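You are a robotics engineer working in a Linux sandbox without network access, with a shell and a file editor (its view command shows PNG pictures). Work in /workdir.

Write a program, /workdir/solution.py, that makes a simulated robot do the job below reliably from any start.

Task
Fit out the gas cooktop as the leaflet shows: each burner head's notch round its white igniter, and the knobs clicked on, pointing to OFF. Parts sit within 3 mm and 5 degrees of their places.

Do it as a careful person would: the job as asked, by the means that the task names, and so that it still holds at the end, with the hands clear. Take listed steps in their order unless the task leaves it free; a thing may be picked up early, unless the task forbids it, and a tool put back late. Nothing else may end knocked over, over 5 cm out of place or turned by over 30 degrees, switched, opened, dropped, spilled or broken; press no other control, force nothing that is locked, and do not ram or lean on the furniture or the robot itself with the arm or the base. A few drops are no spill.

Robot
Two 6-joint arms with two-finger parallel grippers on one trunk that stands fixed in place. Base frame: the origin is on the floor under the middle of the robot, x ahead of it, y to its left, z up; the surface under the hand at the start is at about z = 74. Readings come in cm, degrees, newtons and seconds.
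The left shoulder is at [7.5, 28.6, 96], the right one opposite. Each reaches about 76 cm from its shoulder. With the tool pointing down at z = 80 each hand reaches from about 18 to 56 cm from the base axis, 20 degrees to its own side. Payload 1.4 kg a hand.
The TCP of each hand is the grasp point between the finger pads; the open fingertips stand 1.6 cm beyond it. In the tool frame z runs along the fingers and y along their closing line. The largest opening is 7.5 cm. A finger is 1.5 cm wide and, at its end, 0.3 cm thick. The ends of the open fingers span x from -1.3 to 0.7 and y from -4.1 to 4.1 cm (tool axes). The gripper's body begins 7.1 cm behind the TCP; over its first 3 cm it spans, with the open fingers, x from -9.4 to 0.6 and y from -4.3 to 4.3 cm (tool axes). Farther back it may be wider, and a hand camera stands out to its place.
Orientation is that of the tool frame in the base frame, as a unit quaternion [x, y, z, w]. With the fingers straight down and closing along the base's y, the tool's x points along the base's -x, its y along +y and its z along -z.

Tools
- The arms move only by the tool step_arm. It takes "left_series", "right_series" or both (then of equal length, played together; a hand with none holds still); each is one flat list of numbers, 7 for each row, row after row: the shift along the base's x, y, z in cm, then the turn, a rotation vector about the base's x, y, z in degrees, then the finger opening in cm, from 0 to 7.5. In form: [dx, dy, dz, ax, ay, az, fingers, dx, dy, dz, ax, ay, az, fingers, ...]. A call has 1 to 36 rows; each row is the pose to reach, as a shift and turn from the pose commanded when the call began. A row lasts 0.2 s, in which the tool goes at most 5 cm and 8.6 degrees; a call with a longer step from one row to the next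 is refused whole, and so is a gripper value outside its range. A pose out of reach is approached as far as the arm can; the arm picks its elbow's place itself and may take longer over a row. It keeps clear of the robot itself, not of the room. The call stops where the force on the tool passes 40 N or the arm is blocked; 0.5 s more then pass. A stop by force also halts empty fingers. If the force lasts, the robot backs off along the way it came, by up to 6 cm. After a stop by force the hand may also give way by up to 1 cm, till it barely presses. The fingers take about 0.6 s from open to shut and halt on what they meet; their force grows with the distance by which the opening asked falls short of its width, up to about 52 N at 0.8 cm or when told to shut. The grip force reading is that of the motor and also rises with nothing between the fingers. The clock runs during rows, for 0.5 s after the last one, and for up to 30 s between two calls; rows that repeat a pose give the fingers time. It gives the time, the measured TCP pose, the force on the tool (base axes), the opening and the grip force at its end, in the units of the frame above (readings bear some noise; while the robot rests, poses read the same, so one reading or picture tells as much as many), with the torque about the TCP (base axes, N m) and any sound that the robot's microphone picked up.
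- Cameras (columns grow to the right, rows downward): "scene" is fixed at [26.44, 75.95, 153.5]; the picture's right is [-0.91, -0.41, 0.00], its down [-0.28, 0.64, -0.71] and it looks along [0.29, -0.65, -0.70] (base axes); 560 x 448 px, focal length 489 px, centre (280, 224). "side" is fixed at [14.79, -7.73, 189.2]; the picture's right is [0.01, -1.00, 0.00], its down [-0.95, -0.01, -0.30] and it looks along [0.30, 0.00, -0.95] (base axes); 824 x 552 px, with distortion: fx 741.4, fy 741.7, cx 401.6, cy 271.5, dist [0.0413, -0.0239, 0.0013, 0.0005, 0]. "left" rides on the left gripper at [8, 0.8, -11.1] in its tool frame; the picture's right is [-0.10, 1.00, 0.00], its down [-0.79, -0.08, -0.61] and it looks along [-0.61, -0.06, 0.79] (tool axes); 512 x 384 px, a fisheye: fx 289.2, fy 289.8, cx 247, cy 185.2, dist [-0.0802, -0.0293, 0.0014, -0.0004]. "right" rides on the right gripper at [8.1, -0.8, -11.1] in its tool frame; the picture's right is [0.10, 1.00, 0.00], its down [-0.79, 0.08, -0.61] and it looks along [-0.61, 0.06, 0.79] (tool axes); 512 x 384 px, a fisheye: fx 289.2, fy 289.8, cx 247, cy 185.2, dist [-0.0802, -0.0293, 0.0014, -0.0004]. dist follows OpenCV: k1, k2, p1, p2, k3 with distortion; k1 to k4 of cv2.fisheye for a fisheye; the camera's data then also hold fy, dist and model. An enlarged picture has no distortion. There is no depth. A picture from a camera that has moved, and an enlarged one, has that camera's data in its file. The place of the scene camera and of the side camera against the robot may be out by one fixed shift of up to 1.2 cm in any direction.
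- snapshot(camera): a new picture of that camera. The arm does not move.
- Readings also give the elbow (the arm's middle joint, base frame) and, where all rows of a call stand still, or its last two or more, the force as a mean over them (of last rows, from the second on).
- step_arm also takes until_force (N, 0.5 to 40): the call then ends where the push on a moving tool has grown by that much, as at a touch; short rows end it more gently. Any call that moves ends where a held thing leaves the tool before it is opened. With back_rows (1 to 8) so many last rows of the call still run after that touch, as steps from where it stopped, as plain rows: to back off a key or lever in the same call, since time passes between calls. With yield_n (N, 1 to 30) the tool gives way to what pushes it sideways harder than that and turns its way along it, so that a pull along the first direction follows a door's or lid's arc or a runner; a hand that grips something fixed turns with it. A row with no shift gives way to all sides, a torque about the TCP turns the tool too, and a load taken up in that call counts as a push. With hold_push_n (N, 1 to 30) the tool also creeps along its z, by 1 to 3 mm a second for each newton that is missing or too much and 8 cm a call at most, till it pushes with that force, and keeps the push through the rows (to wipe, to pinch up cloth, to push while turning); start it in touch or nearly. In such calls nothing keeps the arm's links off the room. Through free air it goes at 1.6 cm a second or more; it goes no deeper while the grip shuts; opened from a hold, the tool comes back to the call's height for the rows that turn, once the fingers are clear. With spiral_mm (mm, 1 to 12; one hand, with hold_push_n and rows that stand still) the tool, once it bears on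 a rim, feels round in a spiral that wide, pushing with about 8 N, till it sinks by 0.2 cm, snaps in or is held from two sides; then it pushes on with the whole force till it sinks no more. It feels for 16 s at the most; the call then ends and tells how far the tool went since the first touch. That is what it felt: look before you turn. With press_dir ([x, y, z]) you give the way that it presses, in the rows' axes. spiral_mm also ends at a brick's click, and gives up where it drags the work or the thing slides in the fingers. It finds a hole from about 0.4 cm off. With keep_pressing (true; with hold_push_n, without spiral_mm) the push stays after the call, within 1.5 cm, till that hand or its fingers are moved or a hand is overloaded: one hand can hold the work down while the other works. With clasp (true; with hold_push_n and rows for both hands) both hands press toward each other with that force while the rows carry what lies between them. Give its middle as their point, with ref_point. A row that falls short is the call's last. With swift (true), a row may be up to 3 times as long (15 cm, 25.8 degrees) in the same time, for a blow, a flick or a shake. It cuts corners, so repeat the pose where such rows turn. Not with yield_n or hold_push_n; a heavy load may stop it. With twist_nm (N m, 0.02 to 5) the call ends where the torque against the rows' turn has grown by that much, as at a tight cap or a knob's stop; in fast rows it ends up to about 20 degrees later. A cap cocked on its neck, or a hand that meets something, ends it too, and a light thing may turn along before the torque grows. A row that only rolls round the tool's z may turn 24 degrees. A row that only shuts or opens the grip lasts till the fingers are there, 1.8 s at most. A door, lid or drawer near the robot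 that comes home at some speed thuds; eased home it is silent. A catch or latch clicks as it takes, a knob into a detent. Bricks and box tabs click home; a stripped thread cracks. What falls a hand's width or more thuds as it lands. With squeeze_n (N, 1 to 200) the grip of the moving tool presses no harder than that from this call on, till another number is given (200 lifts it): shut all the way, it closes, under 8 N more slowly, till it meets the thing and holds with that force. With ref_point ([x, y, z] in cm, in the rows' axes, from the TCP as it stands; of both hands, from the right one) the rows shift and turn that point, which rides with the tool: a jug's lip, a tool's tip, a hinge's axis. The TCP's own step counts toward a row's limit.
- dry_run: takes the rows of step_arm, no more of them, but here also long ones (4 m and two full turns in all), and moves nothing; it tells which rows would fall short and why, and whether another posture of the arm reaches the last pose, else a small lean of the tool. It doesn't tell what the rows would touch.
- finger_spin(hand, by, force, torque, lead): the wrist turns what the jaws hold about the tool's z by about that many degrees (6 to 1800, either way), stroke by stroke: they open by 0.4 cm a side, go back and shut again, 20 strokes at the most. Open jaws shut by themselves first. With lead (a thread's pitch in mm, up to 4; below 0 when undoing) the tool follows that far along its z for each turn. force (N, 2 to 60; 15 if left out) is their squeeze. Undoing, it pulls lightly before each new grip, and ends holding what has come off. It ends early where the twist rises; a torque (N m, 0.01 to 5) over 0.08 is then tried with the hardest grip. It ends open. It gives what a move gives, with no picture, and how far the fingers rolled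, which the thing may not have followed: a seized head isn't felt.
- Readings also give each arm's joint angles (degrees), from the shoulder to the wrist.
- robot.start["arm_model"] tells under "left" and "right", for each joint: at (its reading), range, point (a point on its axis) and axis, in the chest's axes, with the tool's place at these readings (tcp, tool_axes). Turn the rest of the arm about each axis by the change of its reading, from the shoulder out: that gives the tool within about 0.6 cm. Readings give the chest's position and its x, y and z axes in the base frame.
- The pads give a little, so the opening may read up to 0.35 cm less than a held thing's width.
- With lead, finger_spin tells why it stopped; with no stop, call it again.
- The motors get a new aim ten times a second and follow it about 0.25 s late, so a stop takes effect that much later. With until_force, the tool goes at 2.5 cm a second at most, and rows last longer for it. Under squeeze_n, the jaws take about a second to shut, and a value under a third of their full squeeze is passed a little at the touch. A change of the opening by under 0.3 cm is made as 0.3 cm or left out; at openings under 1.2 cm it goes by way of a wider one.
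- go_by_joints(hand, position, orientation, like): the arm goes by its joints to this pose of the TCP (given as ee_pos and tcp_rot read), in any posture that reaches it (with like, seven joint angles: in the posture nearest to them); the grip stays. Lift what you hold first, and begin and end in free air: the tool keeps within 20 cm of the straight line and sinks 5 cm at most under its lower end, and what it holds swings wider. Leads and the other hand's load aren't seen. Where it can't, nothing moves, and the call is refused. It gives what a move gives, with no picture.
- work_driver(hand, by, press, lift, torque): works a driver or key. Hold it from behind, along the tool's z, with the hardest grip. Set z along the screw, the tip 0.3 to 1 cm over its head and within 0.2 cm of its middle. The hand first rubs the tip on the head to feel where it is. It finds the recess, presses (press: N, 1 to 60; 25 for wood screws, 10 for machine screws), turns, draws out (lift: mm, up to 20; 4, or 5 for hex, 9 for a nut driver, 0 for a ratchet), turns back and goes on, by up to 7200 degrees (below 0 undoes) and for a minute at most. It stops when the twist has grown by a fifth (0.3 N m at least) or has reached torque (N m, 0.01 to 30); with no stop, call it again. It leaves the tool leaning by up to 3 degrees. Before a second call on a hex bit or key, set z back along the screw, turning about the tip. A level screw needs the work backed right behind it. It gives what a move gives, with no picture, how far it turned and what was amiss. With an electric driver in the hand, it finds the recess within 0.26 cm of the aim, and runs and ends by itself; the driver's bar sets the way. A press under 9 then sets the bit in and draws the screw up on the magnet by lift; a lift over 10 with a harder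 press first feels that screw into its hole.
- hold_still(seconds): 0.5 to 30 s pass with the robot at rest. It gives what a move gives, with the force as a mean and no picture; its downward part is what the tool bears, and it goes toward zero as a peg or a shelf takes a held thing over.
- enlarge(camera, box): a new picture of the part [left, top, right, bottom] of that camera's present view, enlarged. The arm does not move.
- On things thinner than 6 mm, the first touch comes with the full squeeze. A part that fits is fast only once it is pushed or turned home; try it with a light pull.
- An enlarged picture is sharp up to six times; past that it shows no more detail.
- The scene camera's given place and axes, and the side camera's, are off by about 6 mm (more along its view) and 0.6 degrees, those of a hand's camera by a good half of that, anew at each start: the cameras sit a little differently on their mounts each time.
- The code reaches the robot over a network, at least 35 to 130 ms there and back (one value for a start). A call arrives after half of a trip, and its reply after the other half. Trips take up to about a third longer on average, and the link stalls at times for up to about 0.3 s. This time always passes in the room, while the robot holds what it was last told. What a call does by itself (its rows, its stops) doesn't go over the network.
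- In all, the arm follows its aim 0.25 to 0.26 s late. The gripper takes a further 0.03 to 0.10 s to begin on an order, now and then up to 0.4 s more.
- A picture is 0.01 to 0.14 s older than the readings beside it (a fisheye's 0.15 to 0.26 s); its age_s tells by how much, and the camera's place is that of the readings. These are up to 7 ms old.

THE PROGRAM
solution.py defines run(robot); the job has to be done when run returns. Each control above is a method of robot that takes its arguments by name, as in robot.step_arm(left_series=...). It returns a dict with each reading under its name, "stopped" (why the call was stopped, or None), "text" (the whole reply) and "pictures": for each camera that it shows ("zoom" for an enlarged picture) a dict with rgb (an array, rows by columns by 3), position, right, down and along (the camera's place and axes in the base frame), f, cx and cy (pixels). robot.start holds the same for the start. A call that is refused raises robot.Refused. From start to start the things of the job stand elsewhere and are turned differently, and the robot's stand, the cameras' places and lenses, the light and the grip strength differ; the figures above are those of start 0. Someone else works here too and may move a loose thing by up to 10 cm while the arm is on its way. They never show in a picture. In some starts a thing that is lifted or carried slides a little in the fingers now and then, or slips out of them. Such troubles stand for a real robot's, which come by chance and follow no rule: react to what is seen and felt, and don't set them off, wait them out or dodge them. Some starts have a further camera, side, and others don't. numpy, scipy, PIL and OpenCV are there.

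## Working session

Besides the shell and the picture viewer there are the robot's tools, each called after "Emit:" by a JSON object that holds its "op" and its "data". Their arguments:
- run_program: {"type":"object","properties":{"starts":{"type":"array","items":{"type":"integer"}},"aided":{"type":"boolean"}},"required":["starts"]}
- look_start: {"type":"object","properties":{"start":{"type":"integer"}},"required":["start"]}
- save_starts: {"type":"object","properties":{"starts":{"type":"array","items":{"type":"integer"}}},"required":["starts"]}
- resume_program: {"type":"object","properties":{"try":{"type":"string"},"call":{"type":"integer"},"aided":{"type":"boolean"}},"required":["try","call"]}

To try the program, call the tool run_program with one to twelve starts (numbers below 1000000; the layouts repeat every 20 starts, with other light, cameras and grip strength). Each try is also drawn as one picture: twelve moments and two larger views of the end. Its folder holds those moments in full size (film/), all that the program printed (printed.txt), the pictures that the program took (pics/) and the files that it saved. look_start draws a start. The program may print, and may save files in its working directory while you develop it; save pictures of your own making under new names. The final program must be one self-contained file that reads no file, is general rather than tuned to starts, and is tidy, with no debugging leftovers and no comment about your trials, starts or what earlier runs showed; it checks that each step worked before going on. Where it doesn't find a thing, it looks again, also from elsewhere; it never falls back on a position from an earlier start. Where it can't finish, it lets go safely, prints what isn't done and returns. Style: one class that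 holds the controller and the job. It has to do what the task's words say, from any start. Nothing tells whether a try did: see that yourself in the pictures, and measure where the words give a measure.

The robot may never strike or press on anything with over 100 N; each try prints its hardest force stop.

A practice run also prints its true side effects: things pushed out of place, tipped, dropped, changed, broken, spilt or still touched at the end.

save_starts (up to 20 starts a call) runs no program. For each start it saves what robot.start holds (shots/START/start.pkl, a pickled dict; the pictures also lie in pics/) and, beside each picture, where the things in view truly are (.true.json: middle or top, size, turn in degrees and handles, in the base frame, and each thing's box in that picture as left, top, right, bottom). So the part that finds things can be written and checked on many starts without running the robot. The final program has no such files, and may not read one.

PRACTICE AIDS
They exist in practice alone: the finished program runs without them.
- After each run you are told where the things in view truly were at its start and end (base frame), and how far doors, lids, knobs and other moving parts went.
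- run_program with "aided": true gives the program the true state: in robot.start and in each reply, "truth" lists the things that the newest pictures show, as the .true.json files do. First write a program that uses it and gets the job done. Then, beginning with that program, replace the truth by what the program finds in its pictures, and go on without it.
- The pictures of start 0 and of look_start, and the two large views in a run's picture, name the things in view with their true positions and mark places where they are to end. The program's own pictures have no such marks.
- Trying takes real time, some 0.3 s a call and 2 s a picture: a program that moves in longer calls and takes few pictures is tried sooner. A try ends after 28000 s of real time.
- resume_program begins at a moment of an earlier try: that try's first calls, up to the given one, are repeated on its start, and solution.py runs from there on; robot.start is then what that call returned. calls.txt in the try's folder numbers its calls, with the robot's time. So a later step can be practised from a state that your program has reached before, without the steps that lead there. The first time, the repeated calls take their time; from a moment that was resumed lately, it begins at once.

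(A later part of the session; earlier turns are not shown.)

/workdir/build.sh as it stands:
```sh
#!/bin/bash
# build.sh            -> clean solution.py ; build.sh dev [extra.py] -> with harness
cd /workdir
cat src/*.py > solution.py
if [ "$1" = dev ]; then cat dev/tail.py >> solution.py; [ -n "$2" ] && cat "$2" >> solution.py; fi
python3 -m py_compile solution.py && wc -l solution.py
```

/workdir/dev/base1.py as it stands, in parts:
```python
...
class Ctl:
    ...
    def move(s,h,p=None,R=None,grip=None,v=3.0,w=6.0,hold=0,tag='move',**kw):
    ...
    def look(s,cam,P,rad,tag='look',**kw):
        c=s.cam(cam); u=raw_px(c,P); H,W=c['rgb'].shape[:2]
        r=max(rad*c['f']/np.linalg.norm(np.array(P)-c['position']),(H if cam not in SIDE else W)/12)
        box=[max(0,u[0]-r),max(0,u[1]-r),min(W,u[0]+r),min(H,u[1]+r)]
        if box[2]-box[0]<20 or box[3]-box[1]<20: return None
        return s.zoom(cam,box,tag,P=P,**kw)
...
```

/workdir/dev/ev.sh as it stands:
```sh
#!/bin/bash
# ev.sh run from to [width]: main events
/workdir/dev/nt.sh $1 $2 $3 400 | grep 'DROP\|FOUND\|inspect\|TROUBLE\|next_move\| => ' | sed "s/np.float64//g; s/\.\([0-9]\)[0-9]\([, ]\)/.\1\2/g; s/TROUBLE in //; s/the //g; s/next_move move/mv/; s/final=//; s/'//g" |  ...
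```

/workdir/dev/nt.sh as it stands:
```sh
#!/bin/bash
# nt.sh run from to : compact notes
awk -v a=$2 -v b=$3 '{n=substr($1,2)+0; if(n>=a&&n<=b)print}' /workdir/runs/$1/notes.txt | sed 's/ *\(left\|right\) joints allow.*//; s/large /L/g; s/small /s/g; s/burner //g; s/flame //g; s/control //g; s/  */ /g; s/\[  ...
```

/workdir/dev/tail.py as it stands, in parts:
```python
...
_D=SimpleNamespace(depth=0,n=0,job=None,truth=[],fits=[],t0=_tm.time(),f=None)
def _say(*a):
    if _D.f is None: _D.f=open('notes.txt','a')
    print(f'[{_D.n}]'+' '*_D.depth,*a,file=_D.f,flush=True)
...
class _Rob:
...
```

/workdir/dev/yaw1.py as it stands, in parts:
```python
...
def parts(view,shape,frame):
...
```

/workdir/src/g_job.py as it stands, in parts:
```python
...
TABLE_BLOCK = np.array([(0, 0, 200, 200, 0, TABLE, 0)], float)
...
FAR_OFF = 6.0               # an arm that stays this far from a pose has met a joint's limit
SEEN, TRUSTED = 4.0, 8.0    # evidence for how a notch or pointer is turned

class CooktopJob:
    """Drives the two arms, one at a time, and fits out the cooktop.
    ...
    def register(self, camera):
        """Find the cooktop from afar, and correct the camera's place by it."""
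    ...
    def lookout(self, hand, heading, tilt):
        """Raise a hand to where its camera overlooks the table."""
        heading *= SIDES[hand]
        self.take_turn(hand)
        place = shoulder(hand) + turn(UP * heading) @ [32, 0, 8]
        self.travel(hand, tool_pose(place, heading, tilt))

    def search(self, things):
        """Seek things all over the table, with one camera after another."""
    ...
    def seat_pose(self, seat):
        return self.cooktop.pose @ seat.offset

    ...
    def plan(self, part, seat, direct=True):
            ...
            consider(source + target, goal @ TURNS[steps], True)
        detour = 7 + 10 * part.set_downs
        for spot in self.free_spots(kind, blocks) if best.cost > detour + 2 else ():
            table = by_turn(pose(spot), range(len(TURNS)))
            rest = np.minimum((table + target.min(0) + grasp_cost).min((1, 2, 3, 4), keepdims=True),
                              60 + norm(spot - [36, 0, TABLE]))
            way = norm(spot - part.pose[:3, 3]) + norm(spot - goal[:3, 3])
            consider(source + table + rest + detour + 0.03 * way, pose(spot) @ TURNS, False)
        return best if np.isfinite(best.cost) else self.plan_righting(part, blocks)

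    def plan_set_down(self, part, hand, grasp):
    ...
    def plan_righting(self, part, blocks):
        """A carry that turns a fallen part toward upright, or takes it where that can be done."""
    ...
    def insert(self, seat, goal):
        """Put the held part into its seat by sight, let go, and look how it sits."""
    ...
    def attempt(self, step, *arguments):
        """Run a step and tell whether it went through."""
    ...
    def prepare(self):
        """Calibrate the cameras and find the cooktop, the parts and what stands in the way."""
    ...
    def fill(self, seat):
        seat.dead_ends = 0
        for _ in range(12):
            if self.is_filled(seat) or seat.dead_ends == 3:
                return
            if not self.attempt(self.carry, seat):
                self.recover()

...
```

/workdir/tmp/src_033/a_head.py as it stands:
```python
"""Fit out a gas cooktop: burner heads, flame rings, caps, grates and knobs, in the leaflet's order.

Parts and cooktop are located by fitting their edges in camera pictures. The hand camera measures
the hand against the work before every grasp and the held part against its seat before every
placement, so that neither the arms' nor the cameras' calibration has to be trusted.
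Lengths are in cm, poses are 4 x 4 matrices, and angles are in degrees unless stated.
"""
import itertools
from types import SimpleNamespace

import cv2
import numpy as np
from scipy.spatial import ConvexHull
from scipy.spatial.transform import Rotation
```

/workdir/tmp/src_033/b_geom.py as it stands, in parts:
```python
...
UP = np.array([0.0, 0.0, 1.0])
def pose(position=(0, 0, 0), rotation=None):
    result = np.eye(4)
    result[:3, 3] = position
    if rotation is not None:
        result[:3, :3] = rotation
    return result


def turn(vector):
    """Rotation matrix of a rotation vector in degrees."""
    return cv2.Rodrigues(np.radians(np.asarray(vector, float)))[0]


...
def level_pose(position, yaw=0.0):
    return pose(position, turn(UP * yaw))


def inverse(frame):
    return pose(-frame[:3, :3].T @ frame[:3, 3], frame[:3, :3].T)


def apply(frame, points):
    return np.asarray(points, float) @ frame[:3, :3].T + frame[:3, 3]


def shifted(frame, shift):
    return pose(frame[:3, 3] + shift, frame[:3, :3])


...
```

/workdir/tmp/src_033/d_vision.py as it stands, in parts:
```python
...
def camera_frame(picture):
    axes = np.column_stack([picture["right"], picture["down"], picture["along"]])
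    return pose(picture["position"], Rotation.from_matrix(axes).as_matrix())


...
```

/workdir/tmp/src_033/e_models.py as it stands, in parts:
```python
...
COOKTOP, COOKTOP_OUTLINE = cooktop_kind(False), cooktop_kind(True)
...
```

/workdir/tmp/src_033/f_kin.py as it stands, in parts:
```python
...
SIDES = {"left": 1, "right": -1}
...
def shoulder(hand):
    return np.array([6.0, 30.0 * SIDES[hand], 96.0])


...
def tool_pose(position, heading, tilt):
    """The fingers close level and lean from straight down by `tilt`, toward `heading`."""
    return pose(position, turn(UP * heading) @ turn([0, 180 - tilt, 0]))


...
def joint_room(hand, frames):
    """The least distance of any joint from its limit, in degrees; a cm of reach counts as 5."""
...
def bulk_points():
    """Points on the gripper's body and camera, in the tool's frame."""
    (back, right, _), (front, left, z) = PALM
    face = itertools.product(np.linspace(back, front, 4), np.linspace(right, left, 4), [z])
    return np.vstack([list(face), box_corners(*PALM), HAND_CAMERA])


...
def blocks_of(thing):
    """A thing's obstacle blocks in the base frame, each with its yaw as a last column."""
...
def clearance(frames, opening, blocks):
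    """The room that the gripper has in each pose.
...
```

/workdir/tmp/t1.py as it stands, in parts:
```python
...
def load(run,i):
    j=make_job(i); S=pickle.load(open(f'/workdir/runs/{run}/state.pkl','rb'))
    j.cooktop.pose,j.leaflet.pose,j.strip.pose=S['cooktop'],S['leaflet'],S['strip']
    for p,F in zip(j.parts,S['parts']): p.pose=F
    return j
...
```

```bash
cd /workdir && cat runs/035_start813/pics/206_left.json | head -c 900; cat > tmp/q813.py <<'E'
import sys,json; sys.path.insert(0,'/workdir')
exec(''.join(open(f'/workdir/src/{n}').read() for n in ['a_head.py','b_geom.py','c_shape.py','d_vision.py','e_models.py','f_kin.py','g_job.py']))
np.set_printoptions(precision=2,suppress=True,linewidth=200)
import pickle
st=pickle.load(open('/workdir/shots/1000/start.pkl','rb'))
rd=pose(st['left_ee_pos'],Rotation.from_quat(st['left_tcp_rot']).as_matrix())
M=inverse(rd)@camera_frame(st['pictures']['left'])
j=json.load(open('/workdir/runs/035_start813/pics/206_left.json'))
T=camera_frame(j)@inverse(M); print(T)
T=pose(T[:3,3]+[-0.93+1.4,0.58-0.6,0.31],turn([1.24,2,0.2])@T[:3,:3]); print(T)
ck=SimpleNamespace(kind=COOKTOP,pose=level_pose((57.55,8.0,77.6),0))
for dz in (0.1,-0.75):
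    F=shifted(T,UP*dz)
    print('clear',clearance(F,6.1,np.vstack([blocks_of(ck),TABLE_BLOCK])))
    B=apply(F,bulk_points()); print(B[np.argsort(B[:,2])[:10]])
E
python3 tmp/q813.py
```

```text
{"position": [31.61, 33.88, 91.25], "right": [0.9541, 0.2559, 0.1558], "down": [0.255, -0.9666, 0.0254], "along": [0.1571, 0.0155, -0.9874], "f": 289.2, "cx": 247.0, "cy": 185.2, "fy": 289.8, "dist": [-0.0802, -0.0293, 0.0014, -0.0004], "model": "fisheye", "age_s": 0.193}[[-0.39  0.92 -0.03 33.65]
 [ 0.73  0.33  0.6  34.45]
 [ 0.57  0.21 -0.8  77.69]
 [ 0.    0.    0.    1.  ]]
[[-0.37  0.93 -0.06 34.12]
 [ 0.71  0.33  0.62 34.43]
 [ 0.59  0.19 -0.78 78.  ]
 [ 0.    0.    0.    1.  ]]
clear 0.7775423500221841
[[33.62 21.76 77.16]
 [33.62 21.76 77.16]
 [36.58 22.81 77.76]
 [39.54 23.86 78.36]
 [42.51 24.91 78.96]
 [42.51 24.91 78.96]
 [32.3  24.27 79.26]
 [35.26 25.32 79.86]
 [38.23 26.37 80.46]
 [41.19 27.42 81.06]]
clear 0.005966228189180356
[[33.62 21.76 76.31]
 [33.62 21.76 76.31]
 [36.58 22.81 76.91]
 [39.54 23.86 77.51]
 [42.51 24.91 78.11]
 [42.51 24.91 78.11]
 [32.3  24.27 78.41]
 [35.26 25.32 79.01]
 [38.23 26.37 79.61]
 [41.19 27.42 80.21]]
```

```bash
cd /workdir && python3 - <<'E'
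p='src/g_job.py'
s=open(p).read()
old='''        return best if np.isfinite(best.cost) else self.plan_righting(part, blocks)
'''
new='''        if best.cost > AWKWARD:
            return min(best, self.plan_righting(part, blocks), key=lambda move: move.cost)
        return best
'''
assert old in s
s=s.replace(old,new)
old='''SEEN, TRUSTED = 4.0, 8.0 '''
new='''AWKWARD = 45.0              # a carry that costs more is weighed against other kinds of grasp
SEEN, TRUSTED = 4.0, 8.0 '''
assert old in s
s=s.replace(old,new)
open(p,'w').write(s)
E
dev/nt.sh 034_start916 734 760 170 | grep -v "find\|yaw" | head -50; python3 dev/vb.py tmp/a.png 3 420 034_start916:825,830,f1,f2,f3,866
```

```text
[734] held (33.35,16.09,74.05 y104.0 l0.0) in tool [0.57 -0.06 1.9 ] [-0.5 0. -0.86] truth[1.65 2.01 -0.07] y104 l0
[734] insert knob (43.54,-13.57,77.70 y0.3 l0.0)
[734] travel right T(43.22,-13.23,79.63 h-39.6 t30.1)
[735] ~r n4 d[0. 0. 8.49] r0.0 got[0.15 -0.23 8.1 ] F[0.5 0.7 -1.4] w3.43/57.8 
[736] ~r n13 d[10.33 -22.07 -0.17] r75.2 got[10.24 -21.73 0.1 ] F[1.8 1.3 -0.1] w7.49/0.0 
[736] DROP knob row 12 (44.05,-6.47,82.29 y29.4 l3.9)
[737] ~r n2 d[0. 0. 2.] r0.0 got[-0.07 -0.05 1.91] F[0.2 0.1 -1.3] w7.49/0.1 
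[738] ~r n2 d[0. 0. 0.] r0.0 got[0.03 -0.04 0.18] F[-0.5 -0.8 0.9] w0.0/45.0 heard: thud, thud
[738] !! TROUBLE in travel fd 
[738] recover
[739] ~r n1 d[0 0 0] r0.0 got[0.01 0.01 0.01] F[-0.5 -0.2 -0.4] w0.0/45.1 {'seconds': 1.0} 
[739] give_up_held
[740] ~r n3 d[0. 0. 4.4] r0.0 got[-0.14 0.01 4.09] F[0.4 0. -0.3] w0.0/45.3 
[740] check_table
[740] unconfirmed [('knob', '(44.01,-6.55,84.39 y29.3 l3.9)', True)]
[740] travel right T(-4.00,-60.00,94.00 h-108.0 t0.0)
[741] ~r n2 d[0. -0. 0.6] r0.0 got[0.04 0.06 0.64] F[-0.6 -1. -0.4] w0.0/45.7 
[742] ~r n25 d[-24.11 -53.31 0.6 ] r69.4 got[-24.19 -53.45 0.87] F[-1. 1.2 -0.7] w0.0/45.6 
[743] ~r n9 d[-22.39 -3.63 0.69] r31.5 got[-22.36 -3.65 0.74] F[0.1 0.6 0.7] w0.0/45.5 
[743] unconfirmed [('knob', '(44.01,-6.55,84.39 y29.3 l3.9)', True)]
[743] survey scene [1] [1]
[745] examine_fallen scene knob (42.32,-0.67,75.59 y-72.0 l62.0) 6 -> [] []
[746] examine_fallen scene knob (41.11,5.69,75.80 y168.0 l90.0) 6 -> [] []
[747] examine_fallen scene knob (42.08,2.48,75.80 y-168.0 l90.0) 6 -> [] []
[748] examine_fallen scene knob (41.60,-20.06,75.80 y96.0 l90.0) 6 -> [] []
[749] examine_fallen scene knob T(41.59,-7.79,76.57 h96.0 t60.0) 6 -> [] []
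[750] examine_fallen scene knob (41.90,-10.83,74.56 y96.0 l18.0) 4 -> [] []
[751] examine_fallen scene knob (37.53,-19.04,75.80 y0.0 l90.0) 4 -> [] []
[751] -> [1]
[751] search [1]
[751] survey scene [18] [1]
```

View /workdir/tmp/a.png

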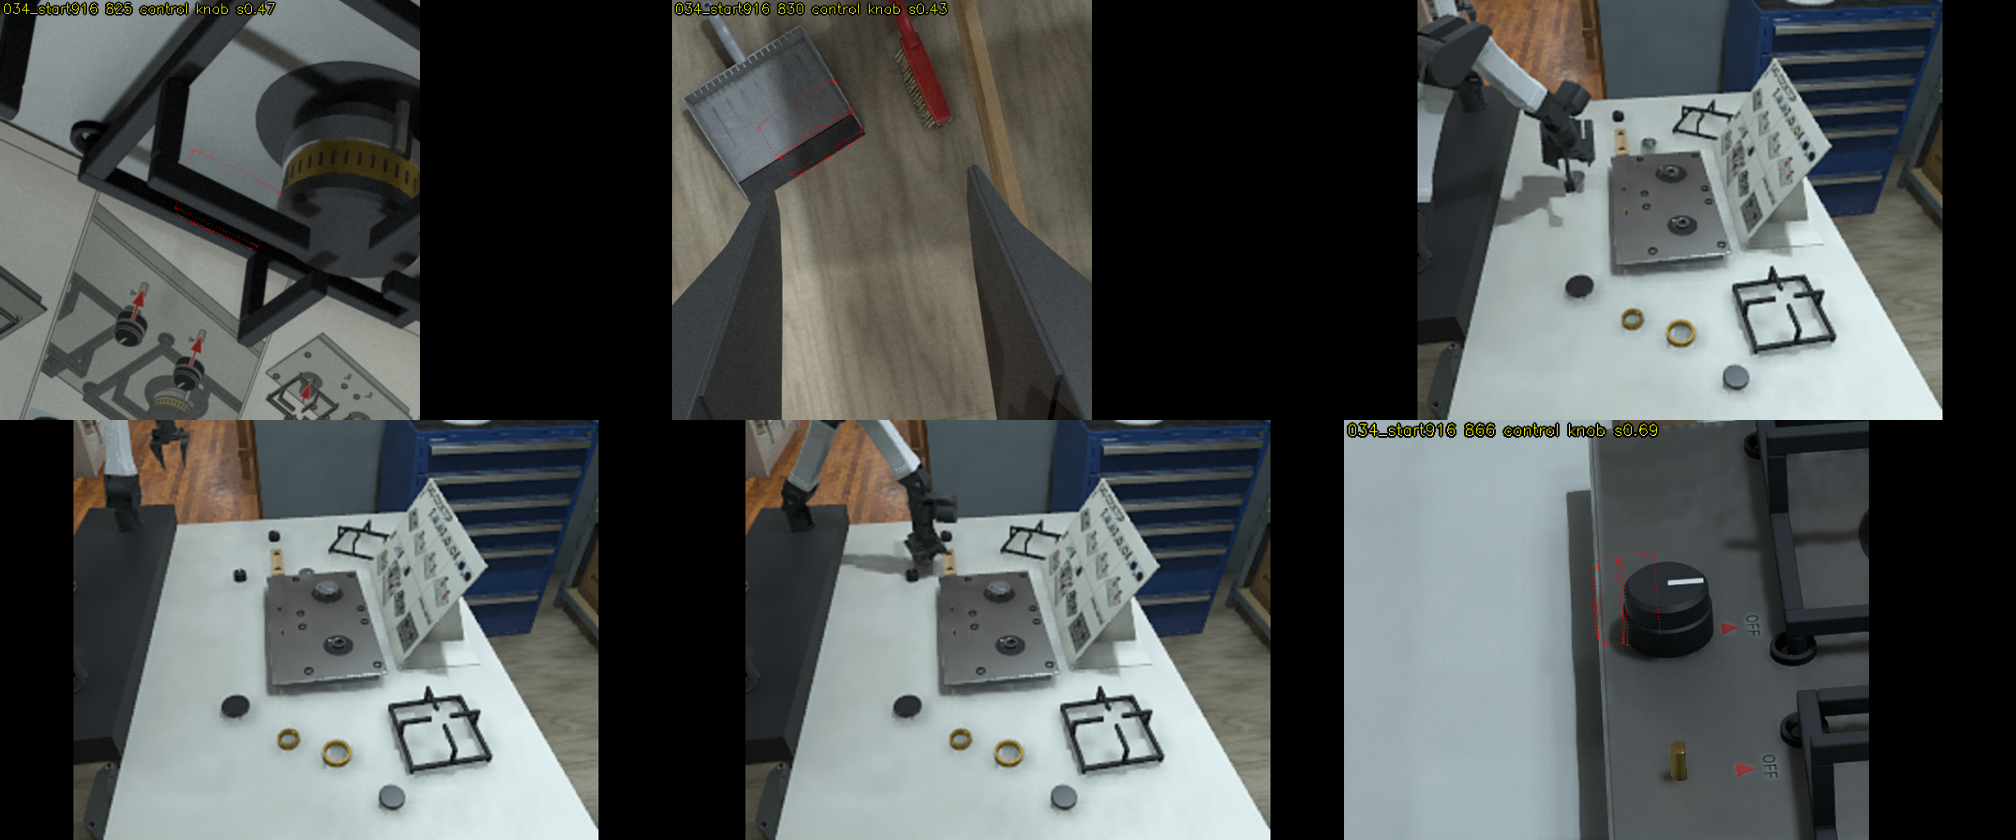

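```bash
cd /workdir && sed -n 148,170p dev/tail.py; ls dev
```

```text
def run(robot):
    import os; _say(os.getcwd())
    _D.start=int(os.getcwd().split('start')[-1].split('_')[0]); rob=_Rob(robot)
    if 200<=_D.start<500 or 900<=_D.start<1000:
        rob.start=dict(robot.start); rob.start['pictures']={k:v for k,v in robot.start['pictures'].items() if k!='side'}
    job=_D.job=CooktopJob(rob)
    if 300<=_D.start<400: job.room_cameras=[]
    if 400<=_D.start<600: _drops(job)
    if 800<=_D.start<1000: _drops2(job)
    try: DEV(job) if 'DEV' in globals() else job.run()
    except Exception: _say(_tb.format_exc()); print(_tb.format_exc()[-300:])
    finally:
        _pk.dump(_D.fits,open('fits.pkl','wb'))
        _pk.dump(dict(cooktop=job.cooktop.pose,leaflet=job.leaflet.pose,strip=job.strip.pose,parts=[p.pose for p in job.parts]),open('state.pkl','wb'))
        _say('END',f'{_tm.time()-_D.t0:.0f}s real, cpu {_tm.process_time():.0f}s')
base0.py
base1.py
bench.py
cal1.py
cal2.py
cal3.py
cal4.py
dry.py
e1.py
e2.py
e3.py
e4.py
env.py
errpred.py
errs.py
ev.sh
kin.py
knobcal.py
layouts.py
lg.py
mkyaw.py
models_cal.py
nt.sh
runlib.py
sinks.py
slips.py
sm.py
t1.py
t2.py
t3.py
t4.py
t5.py
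t6.py
t9.py
tail.py
tplan.py
vb.py
vf.py
x1.py
x2.py
x3.py
yaw1.py
yaw2.py
yawb.py
```

```bash
cd /workdir && cat > dev/resume.py <<'E'
def run(robot):
    rob=_Rob(robot); _D.start=0
    start=dict(robot.hold_still(seconds=0.5)); start['pictures']={}
    for c in ('left','right','side','scene'):
        try: start['pictures'][c]=robot.snapshot(camera=c)['pictures'][c]
        except robot.Refused: pass
    rob.start=start
    job=_D.job=CooktopJob(rob)
    try:
        job.prepare()
        for p in job.parts:
            if p.pose is None: p.lost=p.fallen=True
        job.search([p for p in job.parts if p.pose is None])
        for seat in job.seats[:2]: job.fill(seat)
    except Exception: _say(_tb.format_exc()); print(_tb.format_exc()[-600:])
    finally: _pk.dump(_D.fits,open('fits.pkl','wb'))
E
./build.sh dev dev/resume.py; sed -n 494,548p src/g_job.py
```

```text
2352 solution.py

    def search(self, things):
        """Seek things all over the table, with one camera after another."""
        self.park(*SIDES)
        for camera in self.room_cameras:
            if things and (camera in self.registered or self.register(camera)):
                things = self.survey(camera, TILES, things)
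        for heading, tilt in ((-35, 40), (10, 40), (-40, 5), (15, 5)):
            for hand in SIDES:
                if any(thing is not self.strip for thing in things):
                    self.lookout(hand, heading, tilt)
                    self.register(hand)
                    things = self.survey(hand, TILES, things)
        for thing in things:
            thing.fallen = True

    def overseers(self):
        return [camera for camera in self.room_cameras if camera in self.registered]

    def unconfirmed(self, parts):
        """Those parts that no room camera sees where they are thought to be."""
        for camera in self.overseers():
            known = [part for part in parts if not part.lost]
            if known:
                view = self.photograph(camera, np.vstack([around(part.kind.shape, part.pose, 2)
                                                          for part in known]))
            for part in known:
                view.screens = self.screens(camera, part)
                shape = part.kind.shape
                fit = refine(view, shape, part.pose, part.pose, ON_TABLE)
                if fit.score > 0.45 or (part.fallen and likeness(view, shape, fit.pose) > ALIKE):
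                    parts = [other for other in parts if other is not part]
        return parts

    def check_table(self):
        """Make sure that the loose parts still lie where they were, and seek those that do not."""
        doubtful = self.unconfirmed(self.loose_parts())
        if doubtful and self.parked != set(SIDES):
            self.park(*SIDES)
            doubtful = self.unconfirmed(doubtful)
        for part in doubtful:
            place = [(*part.pose[:2, 3], TABLE)]
            if all(self.survey(camera, place, [part]) for camera in self.overseers()) and part.lost:
                part.pose = None
        missing = [part for part in self.parts if part.pose is None]
        if missing:
            self.search(missing)
        for part, camera in itertools.product(self.loose_parts(), self.overseers()[::-1]):
            if part.trust < TRUSTED and not part.fallen:
                fit = self.examine(camera, part, part.pose, part.trust)
                if fit and fit.trust > part.trust:
                    part.pose, part.trust = fit.pose, fit.trust

    def check_seats(self):
        """With the hands clear, make sure that the topmost parts still sit in their seats."""
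```

Emit:
{"op": "resume_program", "data": {"try": "034_start813", "call": 161, "aided": true}}

```text
start 813: the program ran to its end; ended at 456 s after 227 calls; force stops 0; side effects: none; picture: runs/036_start813/film.png
truly, at the start (base frame, cm): large burner head middle [31.9, 12.8, 75.2], turned -3.0 degrees; large flame ring middle [29.3, -4.7, 74.7], turned 159.0 degrees; large burner cap middle [59.9, -20.6, 74.7], turned -176.0 degrees; burner grate middle [67.6, 51.2, 76.9], turned -121.0 degrees; small burner head middle [47.5, 47.5, 75.3], turned -130.0 degrees; small flame ring middle [52.5, -38.2, 74.7], turned -38.0 degrees; small burner cap middle [37.0, 4.0, 74.7], turned -93.0 degrees; burner grate middle [78.8, -28.4, 76.9], turned -161.0 degrees; control knob middle [41.3, 40.6, 75.2], turned 88.0 degrees; control knob middle [28.0, 26.2, 75.2], turned 29.0 degrees
truly, at the end (base frame, cm): large burner head middle [57.5, 18.0, 78.9], turned -90.0 degrees; large flame ring middle [29.3, -4.7, 74.7], turned 159.0 degrees; large burner cap middle [59.9, -20.6, 74.7], turned -176.0 degrees; burner grate middle [64.6, 56.7, 76.9], turned -122.0 degrees; small burner head middle [33.8, 35.2, 76.2], turned -160.0 degrees; small flame ring middle [52.5, -38.2, 74.7], turned -38.0 degrees; small burner cap middle [37.0, 4.0, 74.7], turned -93.0 degrees; burner grate middle [78.8, -28.4, 76.9], turned -161.0 degrees; control knob middle [41.3, 40.6, 75.2], turned 88.0 degrees; control knob middle [28.0, 26.2, 75.2], turned 29.0 degrees
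solution.py", line 2220, in w
    try: r=fn(self,*a,**k)
           ~~^^^^^^^^^^^^^
  File "solution.py", line 1530, in search
    self.lookout(hand, heading, tilt)
    ~~~~~~~~~~~~^^^^^^^^^^^^^^^^^^^^^
  File "solution.py", line 1519, in lookout
    self.travel(hand, tool_pose(place, heading, tilt))
    ~~~~~~~~~~~^^^^^^^^^^^^^^^^^^^^^^^^^^^^^^^^^^^^^^^
  File "solution.py", line 2220, in w
    try: r=fn(self,*a,**k)
           ~~^^^^^^^^^^^^^
  File "solution.py", line 1249, in travel
    raise RuntimeError(f"the {hand} arm does not get there")
RuntimeError: the right arm does not get there
```

```bash
cd /workdir && dev/nt.sh 036_start813 0 9999 170 | grep -v "find\|yaw\|examine" | head -120 | cut -c1-150; sed -n 486,494p src/g_job.py
```

```text
[0] calibrate_camera left
[0] travel left T(26.00,36.00,91.00 h-0.0 t0.0)
[1] ~l n19 d[28.55 -24.08 -3.16] r107.7 got[28.39 -23.89 -3.3 ] F[0.6 0.6 0.4] w7.48/0.0 
[2] enLkeys ['stopped', 'text', '1.91 times; it has an f, cx and cy of its own', 'truth', 'pictures']
[2] travel left T(-4.00,60.00,94.00 h108.0 t0.0)
[3] ~l n19 d[-29.84 23.81 3.14] r107.7 got[-29.82 23.82 3.09] F[-0.1 1.1 0.7] w7.48/0.1 
[3] calibrate_camera right
[3] travel right T(26.00,-36.00,91.00 h-0.0 t0.0)
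[4] ~r n20 d[28.09 25.15 -1.6 ] r109.5 got[28.26 25.06 -1.55] F[-0.3 0.3 0.2] w7.5/0.0 
[5] travel right T(-4.00,-60.00,94.00 h-108.0 t0.0)
[6] ~r n19 d[-30.17 -23.91 2.95] r107.7 got[-30.17 -23.96 2.75] F[-0.4 0.9 -0.7] w7.5/0.0 
[6] take_bearings side
[6] register side
[8] -> True
[9] -> True
[9] take_bearings scene
[9] register scene
[10] -> True
[10] -> True
[10] travel left T(32.21,11.65,104.00 h-35.0 t45.0)
[11] ~l n25 d[40.15 -40.44 8.94] r130.1 got[40.16 -40.44 9.02] F[0.6 0.1 -0.6] w7.48/0.1 
[12] ~l n4 d[-3.99 -7.91 1.12] r16.6 got[-4.02 -7.79 1.13] F[1. -1.1 1.1] w7.48/0.0 
[12] take_bearings left
[12] register left
[13] err [-1.1 1.5 -0.92] [1.68 3.08 0.29]
[13] -> True
[13] -> True
[13] travel left T(-4.00,60.00,94.00 h108.0 t0.0)
[14] ~l n25 d[-26.54 48.15 -8.15] r129.4 got[-26.5 48.02 -8.16] F[-0.4 -1.4 -0.3] w7.48/0.1 
[15] ~l n4 d[-8.55 -1.43 -1.02] r16.5 got[-8.41 -1.23 -0.92] F[0. -0.1 0.4] w7.48/0.0 
[15] travel right T(32.21,-11.65,104.00 h35.0 t45.0)
[16] ~r n25 d[40.21 40.52 9.07] r129.8 got[40.07 40.9 9.24] F[0.3 0.7 0.6] w7.5/0.0 
[17] ~r n4 d[-4. 7.91 1.13] r16.6 got[-3.97 7.82 1.02] F[0.1 -0.2 -0.4] w7.5/0.0 
[17] take_bearings right
[17] register right
[18] err [-1.89 1.2 1.38] [0.99 -4.46 1.02]
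[18] -> True
[18] -> True
[18] search [11]
[18] travel right T(-4.00,-60.00,94.00 h-108.0 t0.0)
[19] ~r n25 d[-22.73 -51.38 -9.81] r127.9 got[-22.72 -51.63 -9.71] F[-0.5 0.3 0.1] w7.5/0.2 
[20] ~r n5 d[-11.47 1.54 -1.63] r21.8 got[-11.42 1.69 -1.66] F[0.1 1.2 0.2] w7.5/0.0 
[20] survey side [18] [11]
[39] FOUND side wooden strip (44.14,40.06,74.00 y0.1 l0.0) 
[54] FOUND side Lring (27.92,-4.12,74.00 y0.0 l0.0) truth[1.38 -0.58 0.05] y-111 l0
[55] FOUND side sring (51.35,-37.85,74.00 y0.0 l0.0) truth[1.15 -0.35 0.05] y52 l0
[56] FOUND side Lcap (58.79,-20.13,74.00 y-0.0 l0.0) truth[1.11 -0.47 0. ] y-86 l0
[57] FOUND side scap (35.64,4.54,74.00 y-0.0 l0.0) truth[1.36 -0.54 0. ] y-3 l0
[58] FOUND side grate (77.83,-27.91,74.00 y19.3 l0.0) truth[0.97 -0.49 0.06] y-71 l0
[59] FOUND side grate (63.25,57.31,74.00 y58.3 l0.0) truth[1.35 -0.61 0.06] y-32 l0
[60] FOUND side knob (26.62,26.77,74.00 y118.6 l0.0) truth[1.38 -0.57 -0.02] y119 l0
[61] FOUND side knob (39.94,41.16,74.00 y178.3 l0.0) truth[1.36 -0.56 -0.02] y178 l0
[61] -> [2]
[61] survey scene [18] [2]
[93] -> [2]
[93] travel left T(32.21,11.65,104.00 h-35.0 t40.0)
[94] ~l n25 d[40.02 -40.53 8.82] r129.6 got[39.69 -40.82 8.58] F[0.5 0.6 0.3] w7.48/0.0 
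[95] ~l n4 d[-3.99 -7.9 1.1 ] r16.5 got[-3.88 -7.72 1.1 ] F[0.8 -1.2 0.6] w7.48/0.0 
[95] register left
[96] err [-1.17 1.4 -0.9 ] [1.92 3.1 0.51]
[96] -> True
[96] survey left [18] [2]
[118] FOUND left shead (63.16,48.79,74.00 y-0.0 l0.0) truth[-29.36 -13.59 0.95] y-70 l90
[118] -> [1]
[118] travel left T(-4.00,60.00,94.00 h108.0 t0.0)
[119] ~l n25 d[-27.26 50.19 -8.69] r129.3 got[-27.19 50.17 -8.51] F[-1. 0.3 0.2] w7.48/0.0 
[120] ~l n4 d[-8.66 -1.62 -1.09] r16.4 got[-8.46 -1.76 -1.14] F[0.5 -0.3 0. ] w7.48/0.0 
[120] travel right T(32.21,-11.65,104.00 h35.0 t40.0)
[121] ~r n25 d[40.11 40.56 8.82] r130.0 got[39.97 40.57 8.94] F[0.1 -0.6 -0.4] w7.5/0.2 
[122] ~r n4 d[-4. 7.9 1.1] r16.5 got[-4.01 7.88 1.14] F[-0.2 0.9 0.6] w7.5/0.0 
[122] register right
[123] err [-1.6 1.17 1.07] [0.77 -4.73 1.21]
[123] -> True
[123] survey right [18] [1]
[143] -> [1]
[143] travel right T(-4.00,-60.00,94.00 h-108.0 t0.0)
[144] ~r n25 d[-27.75 -49.95 -8.75] r130.0 got[-27.73 -50.07 -8.82] F[-0.4 0.9 -0.4] w7.5/0.1 
[145] ~r n4 d[-8.61 1.64 -1.09] r16.5 got[-8.56 1.75 -1.06] F[-0.1 1. -0.4] w7.5/0.1 
[145] travel left T(37.51,35.56,104.00 h10.0 t40.0)
[146] ~l n25 d[50.09 -22.71 9.9 ] r103.3 got[49.88 -22.66 9.86] F[0.6 0. 0.7] w7.48/0.1 
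[147] ~l n5 d[-8.86 -1.56 0. ] r0.0 got[-8.74 -1.45 0.14] F[1.2 0.3 0.3] w7.48/0.0 
[147] register left
[148] err [-1.5 0.51 -0.87] [-1.3 3. 0.21]
[148] -> True
[148] survey left [18] [1]
[165] -> [1]
[165] travel left T(-4.00,60.00,94.00 h108.0 t0.0)
[166] ~l n28 d[-43.95 33.71 -10.13] r103.1 got[-44.22 33.66 -10.19] F[0.3 0. -0.2] w7.48/0.0 
[167] ~l n4 d[2.85 -8.54 0. ] r0.0 got[3.01 -8.48 -0.02] F[0. 0.6 0.7] w7.48/0.1 
[167] travel right T(37.51,-35.56,104.00 h-10.0 t40.0)
[168] ~r n25 d[40.54 17.51 8.78] r91.2 got[40.5 17.53 8.68] F[0.7 -0.3 1.1] w7.5/0.0 
[169] ~r n4 d[0.9 6.99 1.25] r13.2 got[0.82 6.98 1.22] F[1.3 -0.2 0. ] w7.5/0.1 
[169] register right
[170] err [-1.82 0.49 1.2 ] [-2.09 -4.09 0.88]
[170] -> True
[170] survey right [18] [1]
[187] -> [1]
[187] travel right T(-4.00,-60.00,94.00 h-108.0 t0.0)
[188] ~r n28 d[-44.01 -32.32 -10. ] r104.1 got[-43.96 -32.33 -9.71] F[-0.3 1. -0.8] w7.5/0.1 
[189] ~r n4 d[2.85 8.54 0. ] r0.0 got[2.87 8.63 -0.24] F[0.9 -1.6 0.6] w7.5/0.1 
[189] travel left T(30.51,9.43,104.00 h-40.0 t5.0)
[190] ~l n28 d[38.77 -27.55 6.97] r102.1 got[38.59 -27.73 7.16] F[-1.9 0.3 -1.5] w7.48/0.0 
[191] ~l n13 d[-4.51 -23.91 3.13] r46.0 got[-4.5 -23.84 2.75] F[0.3 -0.6 0.5] w7.48/0.0 
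[191] register left
[192] err [-0.92 1.51 0.33] [2.28 2.95 0.56]
[192] -> True
[192] survey left [18] [1]
[215] -> [1]
[215] travel left T(-4.00,60.00,94.00 h108.0 t0.0)
[216] ~l n25 d[-21.15 45.36 -8.27] r122.1 got[-21.15 45.31 -8.22] F[0. 0.6 0.9] w7.48/0.0 
[217] ~l n10 d[-12.86 6.21 -1.58] r25.5 got[-12.91 6.3 -1.44] F[0.7 -0.5 0.4] w7.48/0.1 
[217] travel right T(30.51,-9.43,104.00 h40.0 t5.0)
[218] ~r n28 d[38.98 28.2 7.2 ] r105.3 got[38.93 28.08 7.32] F[0.1 0. -0.8] w7.5/0.0 
[219] ~r n12 d[-4.81 21.61 2.87] r42.1 got[-2.01 16.49 1.71] F[-0.9 0.4 -0.7] w7.5/0.0 right hand out of reach, approached as far as the arm can: row 
[220] ~r n7 d[-2.75 5.24 1.04] r10.8 got[-0.47 0.9 0.05] F[-0.6 -0.7 -0.1] w7.5/0.1 right hand out of reach, approached as far as the arm can: row 1 (
[221] ~r n6 d[-2.28 4.34 0.99] r8.9 got[-0.81 1.47 0.16] F[-1.2 -1. -1.1] w7.5/0.2 right hand out of reach, approached as far as the arm can: row 1 (r
[222] ~r n6 d[-1.47 2.87 0.83] r5.9 got[-0.42 0.62 0.02] F[1.7 0.5 1.1] w7.5/0.1 right hand out of reach, approached as far as the arm can: row 1 (row
[222] !! TROUBLE in travel the right arm does not get there 
[222] Traceback (most recent call last):
 File "solution.py", line 2346, in run
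        return [thing for thing in things if not self.seek(camera, plans, thing)]

    def lookout(self, hand, heading, tilt):
        """Raise a hand to where its camera overlooks the table."""
        heading *= SIDES[hand]
        self.take_turn(hand)
        place = shoulder(hand) + turn(UP * heading) @ [32, 0, 8]
        self.travel(hand, tool_pose(place, heading, tilt))
```

```bash
cd /workdir && grep "^\[219\]\|^\[220\]" runs/036_start813/notes.txt | cut -c1-520; grep -l "does not get there" runs/0{2[2-9],3}*/notes.txt; grep -h "out of reach" runs/0{2[5-9],3}*/notes.txt | sed 's/.*out of reach/out of reach/' | cut -c1-200 | sed 's/[0-9.]\+/N/g' | sort | uniq -c | sort -rn | head
```

```text
[219]    ~r n12 d[-4.81 21.61  2.87] r42.1 got[-2.01 16.49  1.71] F[-0.9  0.4 -0.7] w7.5/0.0   right hand out of reach, approached as far as the arm can: row 7 (row 7: joint 4 at its end (1 is at the shoulder); short by 2.9 cm and 5.0 degrees)
[220]    ~r n7 d[-2.75  5.24  1.04] r10.8 got[-0.47  0.9   0.05] F[-0.6 -0.7 -0.1] w7.5/0.1   right hand out of reach, approached as far as the arm can: row 1 (row 1: joint 4 at its end (1 is at the shoulder); short by 1.1 cm and 2.0 degrees)
runs/022_start403/notes.txt
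runs/022_start414/notes.txt
runs/023_start402/notes.txt
runs/023_start403/notes.txt
runs/025_start403/notes.txt
runs/036_start813/notes.txt
     22 out of reach, approached as far as the arm can: row N (row N: joint N at its end (N is at the shoulder); short by N cm and N degrees)
      2 out of reach, approached as far as the arm can: row N (row N: the arm can't take that pose from this posture; short by N cm and N degrees)
```

```bash
cd /workdir && cat > tmp/q.py <<'E'
exec(''.join(open(f'/workdir/src/{n}').read() for n in ['a_head.py','b_geom.py','c_shape.py','d_vision.py','e_models.py','f_kin.py','g_job.py']))
for h,t in ((-35,40),(10,40),(-40,5),(15,5),(-40,10),(-40,12),(-40,15),(-35,45),(-25,30),(-45,55)):
    T=tool_pose(shoulder('left')+turn(UP*h)@[32,0,8],h,t)
    cam=T@np.array([8,0.8,-11.1,1]); look=T[:3,:3]@[-0.61,-0.06,0.79]
    print(h,t,round(float(joint_room('left',T)),1),cam[:3].round(0),look.round(2), (cam[:3]+look*(74-cam[2])/look[2]).round(0))
E
python3 tmp/q.py; grep -h "does not get there" -B3 runs/025_start403/notes.txt | cut -c1-200 | head -12
```

```text
-35 40 43.1 [ 22.  20. 107.] [ 0.76 -0.61 -0.21] [141. -75.  74.]
10 40 43.1 [ 24.  34. 107.] [ 0.97  0.11 -0.21] [176.  51.  74.]
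-40 5 0.2 [ 24.  16. 114.] [ 0.48 -0.48 -0.73] [ 51. -11.  74.]
15 5 0.2 [ 28.  37. 114.] [ 0.67  0.12 -0.73] [65. 43. 74.]
-40 10 6.4 [ 24.  16. 114.] [ 0.53 -0.52 -0.67] [ 55. -14.  74.]
-40 12 8.9 [ 23.  17. 113.] [ 0.54 -0.54 -0.65] [ 56. -16.  74.]
-40 15 12.5 [ 23.  17. 113.] [ 0.57 -0.56 -0.61] [ 59. -19.  74.]
-35 45 40.1 [ 22.  20. 106.] [ 0.78 -0.62 -0.13] [ 218. -136.   74.]
-25 30 30.8 [ 24.  22. 110.] [ 0.81 -0.44 -0.38] [100. -19.  74.]
-45 55 32.7 [ 20.  18. 104.] [ 0.66 -0.75  0.05] [-405.  496.   74.]
[73]     ~l n5 d[-0.83  2.45  0.05] r0.0 got[-0.32  0.66 -0.18] F[ 0.4 -0.6 -0.7] w0.0/44.6   left hand out of reach, approached as far as the arm can: row 1 (row 1: joint 4 at its end (1 is at the sh
[74]     ~l n22 d[-33.13  39.59   0.94] r78.9 got[-8.86 10.39  0.72] F[ 0.5  0.9 -0.1] w0.0/44.9   left hand out of reach, approached as far as the arm can: row 5 (row 5: joint 4 at its end (1 is at t
[75]     ~l n17 d[-24.27  29.2    0.22] r57.9 got[-0.56  0.66 -0.06] F[ 0.5 -0.3 -0.7] w0.0/44.5   left hand out of reach, approached as far as the arm can: row 1 (row 1: joint 4 at its end (1 is at t
[75]    !! TROUBLE in travel the left arm does not get there 
```

```bash
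cd /workdir && python3 - <<'E'
p='src/g_job.py'
s=open(p).read()
old='''        for heading, tilt in ((-35, 40), (10, 40), (-40, 5), (15, 5)):
            for hand in SIDES:
                if any(thing is not self.strip for thing in things):
                    self.lookout(hand, heading, tilt)
                    self.register(hand)
'''
new='''        for heading, tilt in ((-35, 40), (10, 40), (-40, 11), (15, 11)):
            for hand in SIDES:
                if (any(thing is not self.strip for thing in things)
                        and self.attempt(self.lookout, hand, heading, tilt)):
                    self.register(hand)
'''
assert old in s
s=s.replace(old,new)
open(p,'w').write(s)
E
cat > dev/resume.py <<'E'
def run(robot):
    rob=_Rob(robot); _D.start=0
    start=dict(robot.hold_still(seconds=0.5)); start['pictures']={}
    for c in ('left','right','side','scene'):
        try: start['pictures'][c]=robot.snapshot(camera=c)['pictures'][c]
        except robot.Refused: pass
    rob.start=start
    job=_D.job=CooktopJob(rob)
    try:
        job.parts[0].pose=level_pose((56.1,18.6,77.6),0); job.parts[0].seat=job.seats[0]
        p=job.parts[1]; p.pose=level_pose((31.6,36.9,74),0); p.lost=p.fallen=True
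        job.prepare()
        for seat in job.seats[:2]: job.fill(seat)
        for hand in SIDES:
            for h in (-40,15): print(hand,h,job.attempt(job.lookout,hand,h,11),job.register(hand))
    except Exception: _say(_tb.format_exc()); print(_tb.format_exc()[-600:])
    finally: _pk.dump(_D.fits,open('fits.pkl','wb'))
E
./build.sh dev dev/resume.py
```

```text
2353 solution.py
```

Emit:
{"op": "resume_program", "data": {"try": "034_start813", "call": 161, "aided": true}}

```text
start 813: the program ran to its end; ended at 252 s after 7 calls; force stops 0; side effects: none; picture: runs/037_start813/film.png
truly, at the start (base frame, cm): large burner head middle [31.9, 12.8, 75.2], turned -3.0 degrees; large flame ring middle [29.3, -4.7, 74.7], turned 159.0 degrees; large burner cap middle [59.9, -20.6, 74.7], turned -176.0 degrees; burner grate middle [67.6, 51.2, 76.9], turned -121.0 degrees; small burner head middle [47.5, 47.5, 75.3], turned -130.0 degrees; small flame ring middle [52.5, -38.2, 74.7], turned -38.0 degrees; small burner cap middle [37.0, 4.0, 74.7], turned -93.0 degrees; burner grate middle [78.8, -28.4, 76.9], turned -161.0 degrees; control knob middle [41.3, 40.6, 75.2], turned 88.0 degrees; control knob middle [28.0, 26.2, 75.2], turned 29.0 degrees
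truly, at the end (base frame, cm): large burner head middle [57.5, 18.0, 78.9], turned -90.0 degrees; large flame ring middle [29.3, -4.7, 74.7], turned 159.0 degrees; large burner cap middle [59.9, -20.6, 74.7], turned -176.0 degrees; burner grate middle [64.6, 56.7, 76.9], turned -122.0 degrees; small burner head middle [33.8, 35.2, 76.2], turned -160.0 degrees; small flame ring middle [52.5, -38.2, 74.7], turned -38.0 degrees; small burner cap middle [37.0, 4.0, 74.7], turned -93.0 degrees; burner grate middle [78.8, -28.4, 76.9], turned -161.0 degrees; control knob middle [41.3, 40.6, 75.2], turned 88.0 degrees; control knob middle [28.0, 26.2, 75.2], turned 29.0 degrees
e 1325, in over_cooktop
    return gaps(frame[:3, 3], blocks_of(self.cooktop)[:1])[0].min() == 0
                              ~~~~~~~~~^^^^^^^^^^^^^^
  File "solution.py", line 878, in blocks_of
    blocks = np.c_[thing.kind.blocks, np.full(len(thing.kind.blocks), yaw_of(thing.pose))]
                                                                      ~~~~~~^^^^^^^^^^^^
  File "solution.py", line 66, in yaw_of
    return np.degrees(np.arctan2(frame[1, 0] - frame[0, 1], frame[0, 0] + frame[1, 1]))
                                 ~~~~~^^^^^^
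TypeError: 'NoneType' object is not subscriptable
```

```bash
cd /workdir && python3 - <<'E'
p='dev/resume.py'
s=open(p).read()
s=s.replace('''        job.parts[0].pose=level_pose((56.1,18.6,77.6),0); job.parts[0].seat=job.seats[0]
        p=job.parts[1]; p.pose=level_pose((31.6,36.9,74),0); p.lost=p.fallen=True
''','''        srch=job.search
        def first(things):
            job.search=srch
            job.parts[0].pose=job.seat_pose(job.seats[0]); job.parts[0].seat=job.seats[0]
            p=job.parts[1]; p.pose=level_pose((31.6,36.9,74),0); p.lost=p.fallen=True
            srch([t for t in things if t.pose is None])
        job.search=first
''')
open(p,'w').write(s)
E
./build.sh dev dev/resume.py
```

```text
2358 solution.py
```

Emit:
{"op": "resume_program", "data": {"try": "034_start813", "call": 161, "aided": true}}

```text
start 813: the program ran to its end; ended at 511 s after 157 calls; force stops 0; side effects: none; picture: runs/038_start813/film.png
truly, at the start (base frame, cm): large burner head middle [31.9, 12.8, 75.2], turned -3.0 degrees; large flame ring middle [29.3, -4.7, 74.7], turned 159.0 degrees; large burner cap middle [59.9, -20.6, 74.7], turned -176.0 degrees; burner grate middle [67.6, 51.2, 76.9], turned -121.0 degrees; small burner head middle [47.5, 47.5, 75.3], turned -130.0 degrees; small flame ring middle [52.5, -38.2, 74.7], turned -38.0 degrees; small burner cap middle [37.0, 4.0, 74.7], turned -93.0 degrees; burner grate middle [78.8, -28.4, 76.9], turned -161.0 degrees; control knob middle [41.3, 40.6, 75.2], turned 88.0 degrees; control knob middle [28.0, 26.2, 75.2], turned 29.0 degrees
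truly, at the end (base frame, cm): large burner head middle [57.5, 18.0, 78.9], turned -90.0 degrees; large flame ring middle [29.3, -4.7, 74.7], turned 159.0 degrees; large burner cap middle [59.9, -20.6, 74.7], turned -176.0 degrees; burner grate middle [64.6, 56.7, 76.9], turned -122.0 degrees; small burner head middle [57.6, -2.1, 78.9], turned -90.0 degrees; small flame ring middle [52.5, -38.2, 74.7], turned -38.0 degrees; small burner cap middle [37.0, 4.0, 74.7], turned -93.0 degrees; burner grate middle [78.8, -28.4, 76.9], turned -161.0 degrees; control knob middle [41.3, 40.6, 75.2], turned 88.0 degrees; control knob middle [28.0, 26.2, 75.2], turned 29.0 degrees
Trouble: the left arm was stopped: stopped in row 3 (left hand): the force on the tool changed by as much as was asked; the commanded pose now lies on the row's line, as far along as the tool got
Trouble: the left arm was stopped: stopped in row 5 (left hand): the held thing left the tool; the commanded pose is now the measured one
left -40 True True
left 15 True True
right -40 True True
right 15 True True
```

```bash
cd /workdir && dev/ev.sh 038_start813 40 9999 200
```

```text
[40] FOUND side Lring (27.9,-4.1,74.0 y0.0 l0.0) truth[1.3 -0.5 0.05] y-111 l0
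[41] FOUND side sring (51.3,-37.8,74.0 y-0.0 l0.0) truth[1.1 -0.3 0.05] y52 l0
[42] FOUND side Lcap (58.7,-20.1,74.0 y-0.0 l0.0) truth[1.1 -0.4 0. ] y-86 l0
[43] FOUND side scap (35.6,4.5,74.0 y-0.0 l0.0) truth[1.3 -0.5 -0. ] y-3 l0
[44] FOUND side grate (77.8,-27.9,74.0 y19.3 l0.0) truth[0.9 -0.4 0.06] y-71 l0
[45] FOUND side grate (63.2,57.3,74.0 y58.3 l0.0) truth[1.3 -0.6 0.06] y-32 l0
[46] FOUND side knob (26.6,26.7,74.0 y118.7 l0.0) truth[1.3 -0.5 -0.02] y119 l0
[47] FOUND side knob (39.9,41.1,74.0 y178.4 l0.0) truth[1.3 -0.5 -0.02] y178 l0
[51] FOUND side shead (31.9,36.9,76.1 y-130.1 l89.5) truth[1.4 -0.6 -0. ] y-70 l90
[51] mv 25.9 left T(32.5,34.9,77.2 h-69.5 t35.6) -> T(35.4,29.0,76.1 h60.0 t55.0) False
[58] !! pick left arm was stopped: stopped in row 3 (left hand): force on tool changed by as much as was asked; commanded pose now lies on rows line, as far along as tool got 
[62] mv 17.8 left T(32.6,35.0,77.1 h110.0 t30.0) -> T(31.7,36.6,76.4 h110.0 t42.5) False
[73] !! travel left arm was stopped: stopped in row 5 (left hand): held thing left tool; commanded pose is now measured one 
[80] FOUND side shead (29.3,36.0,76.1 y-64.3 l89.6) truth[1.4 -0.5 0.01] y-70 l90
[80] mv 20.3 left T(30.1,33.9,77.1 h-70.4 t39.7) -> T(35.2,17.3,76.2 h40.0 t50.0) False
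[106] => [(shead, (36.3,18.1,74.0 y50.4 l0.6), False, truth[1.5 0.6 -0.05] y50 l0)]
[115] FOUND side shead (36.5,19.3,74.0 y50.1 l0.0) truth[1.3 -0.5 -0.05] y50 l0
[115] mv 1.6 left T(35.9,18.9,76.3 h30.1 t40.0) -> T(55.5,-1.1,79.9 h-19.9 t40.0) True
[141] => [(shead, (56.3,-1.4,77.6 y0.1 l0.1), True, truth[1.2 -0.6 -0.03] y0 l0)]
```

```bash
cd /workdir && ./build.sh && python3 -c "import solution; print('ok')" && awk 'length>100' solution.py | wc -l && grep -n "open(\|pickle\|truth\|_D\.\|DEV\|import " solution.py; grep -c "^class " solution.py; md5sum solution.py; cp solution.py tmp/final_candidate_2.py
```

```text
2174 solution.py
ok
0
8:import itertools
9:from types import SimpleNamespace
11:import cv2
12:import numpy as np
13:from scipy.spatial import ConvexHull
14:from scipy.spatial.transform import Rotation
1
ca676cfb383a88ba5ef14a2c3521ecc1  solution.py
```

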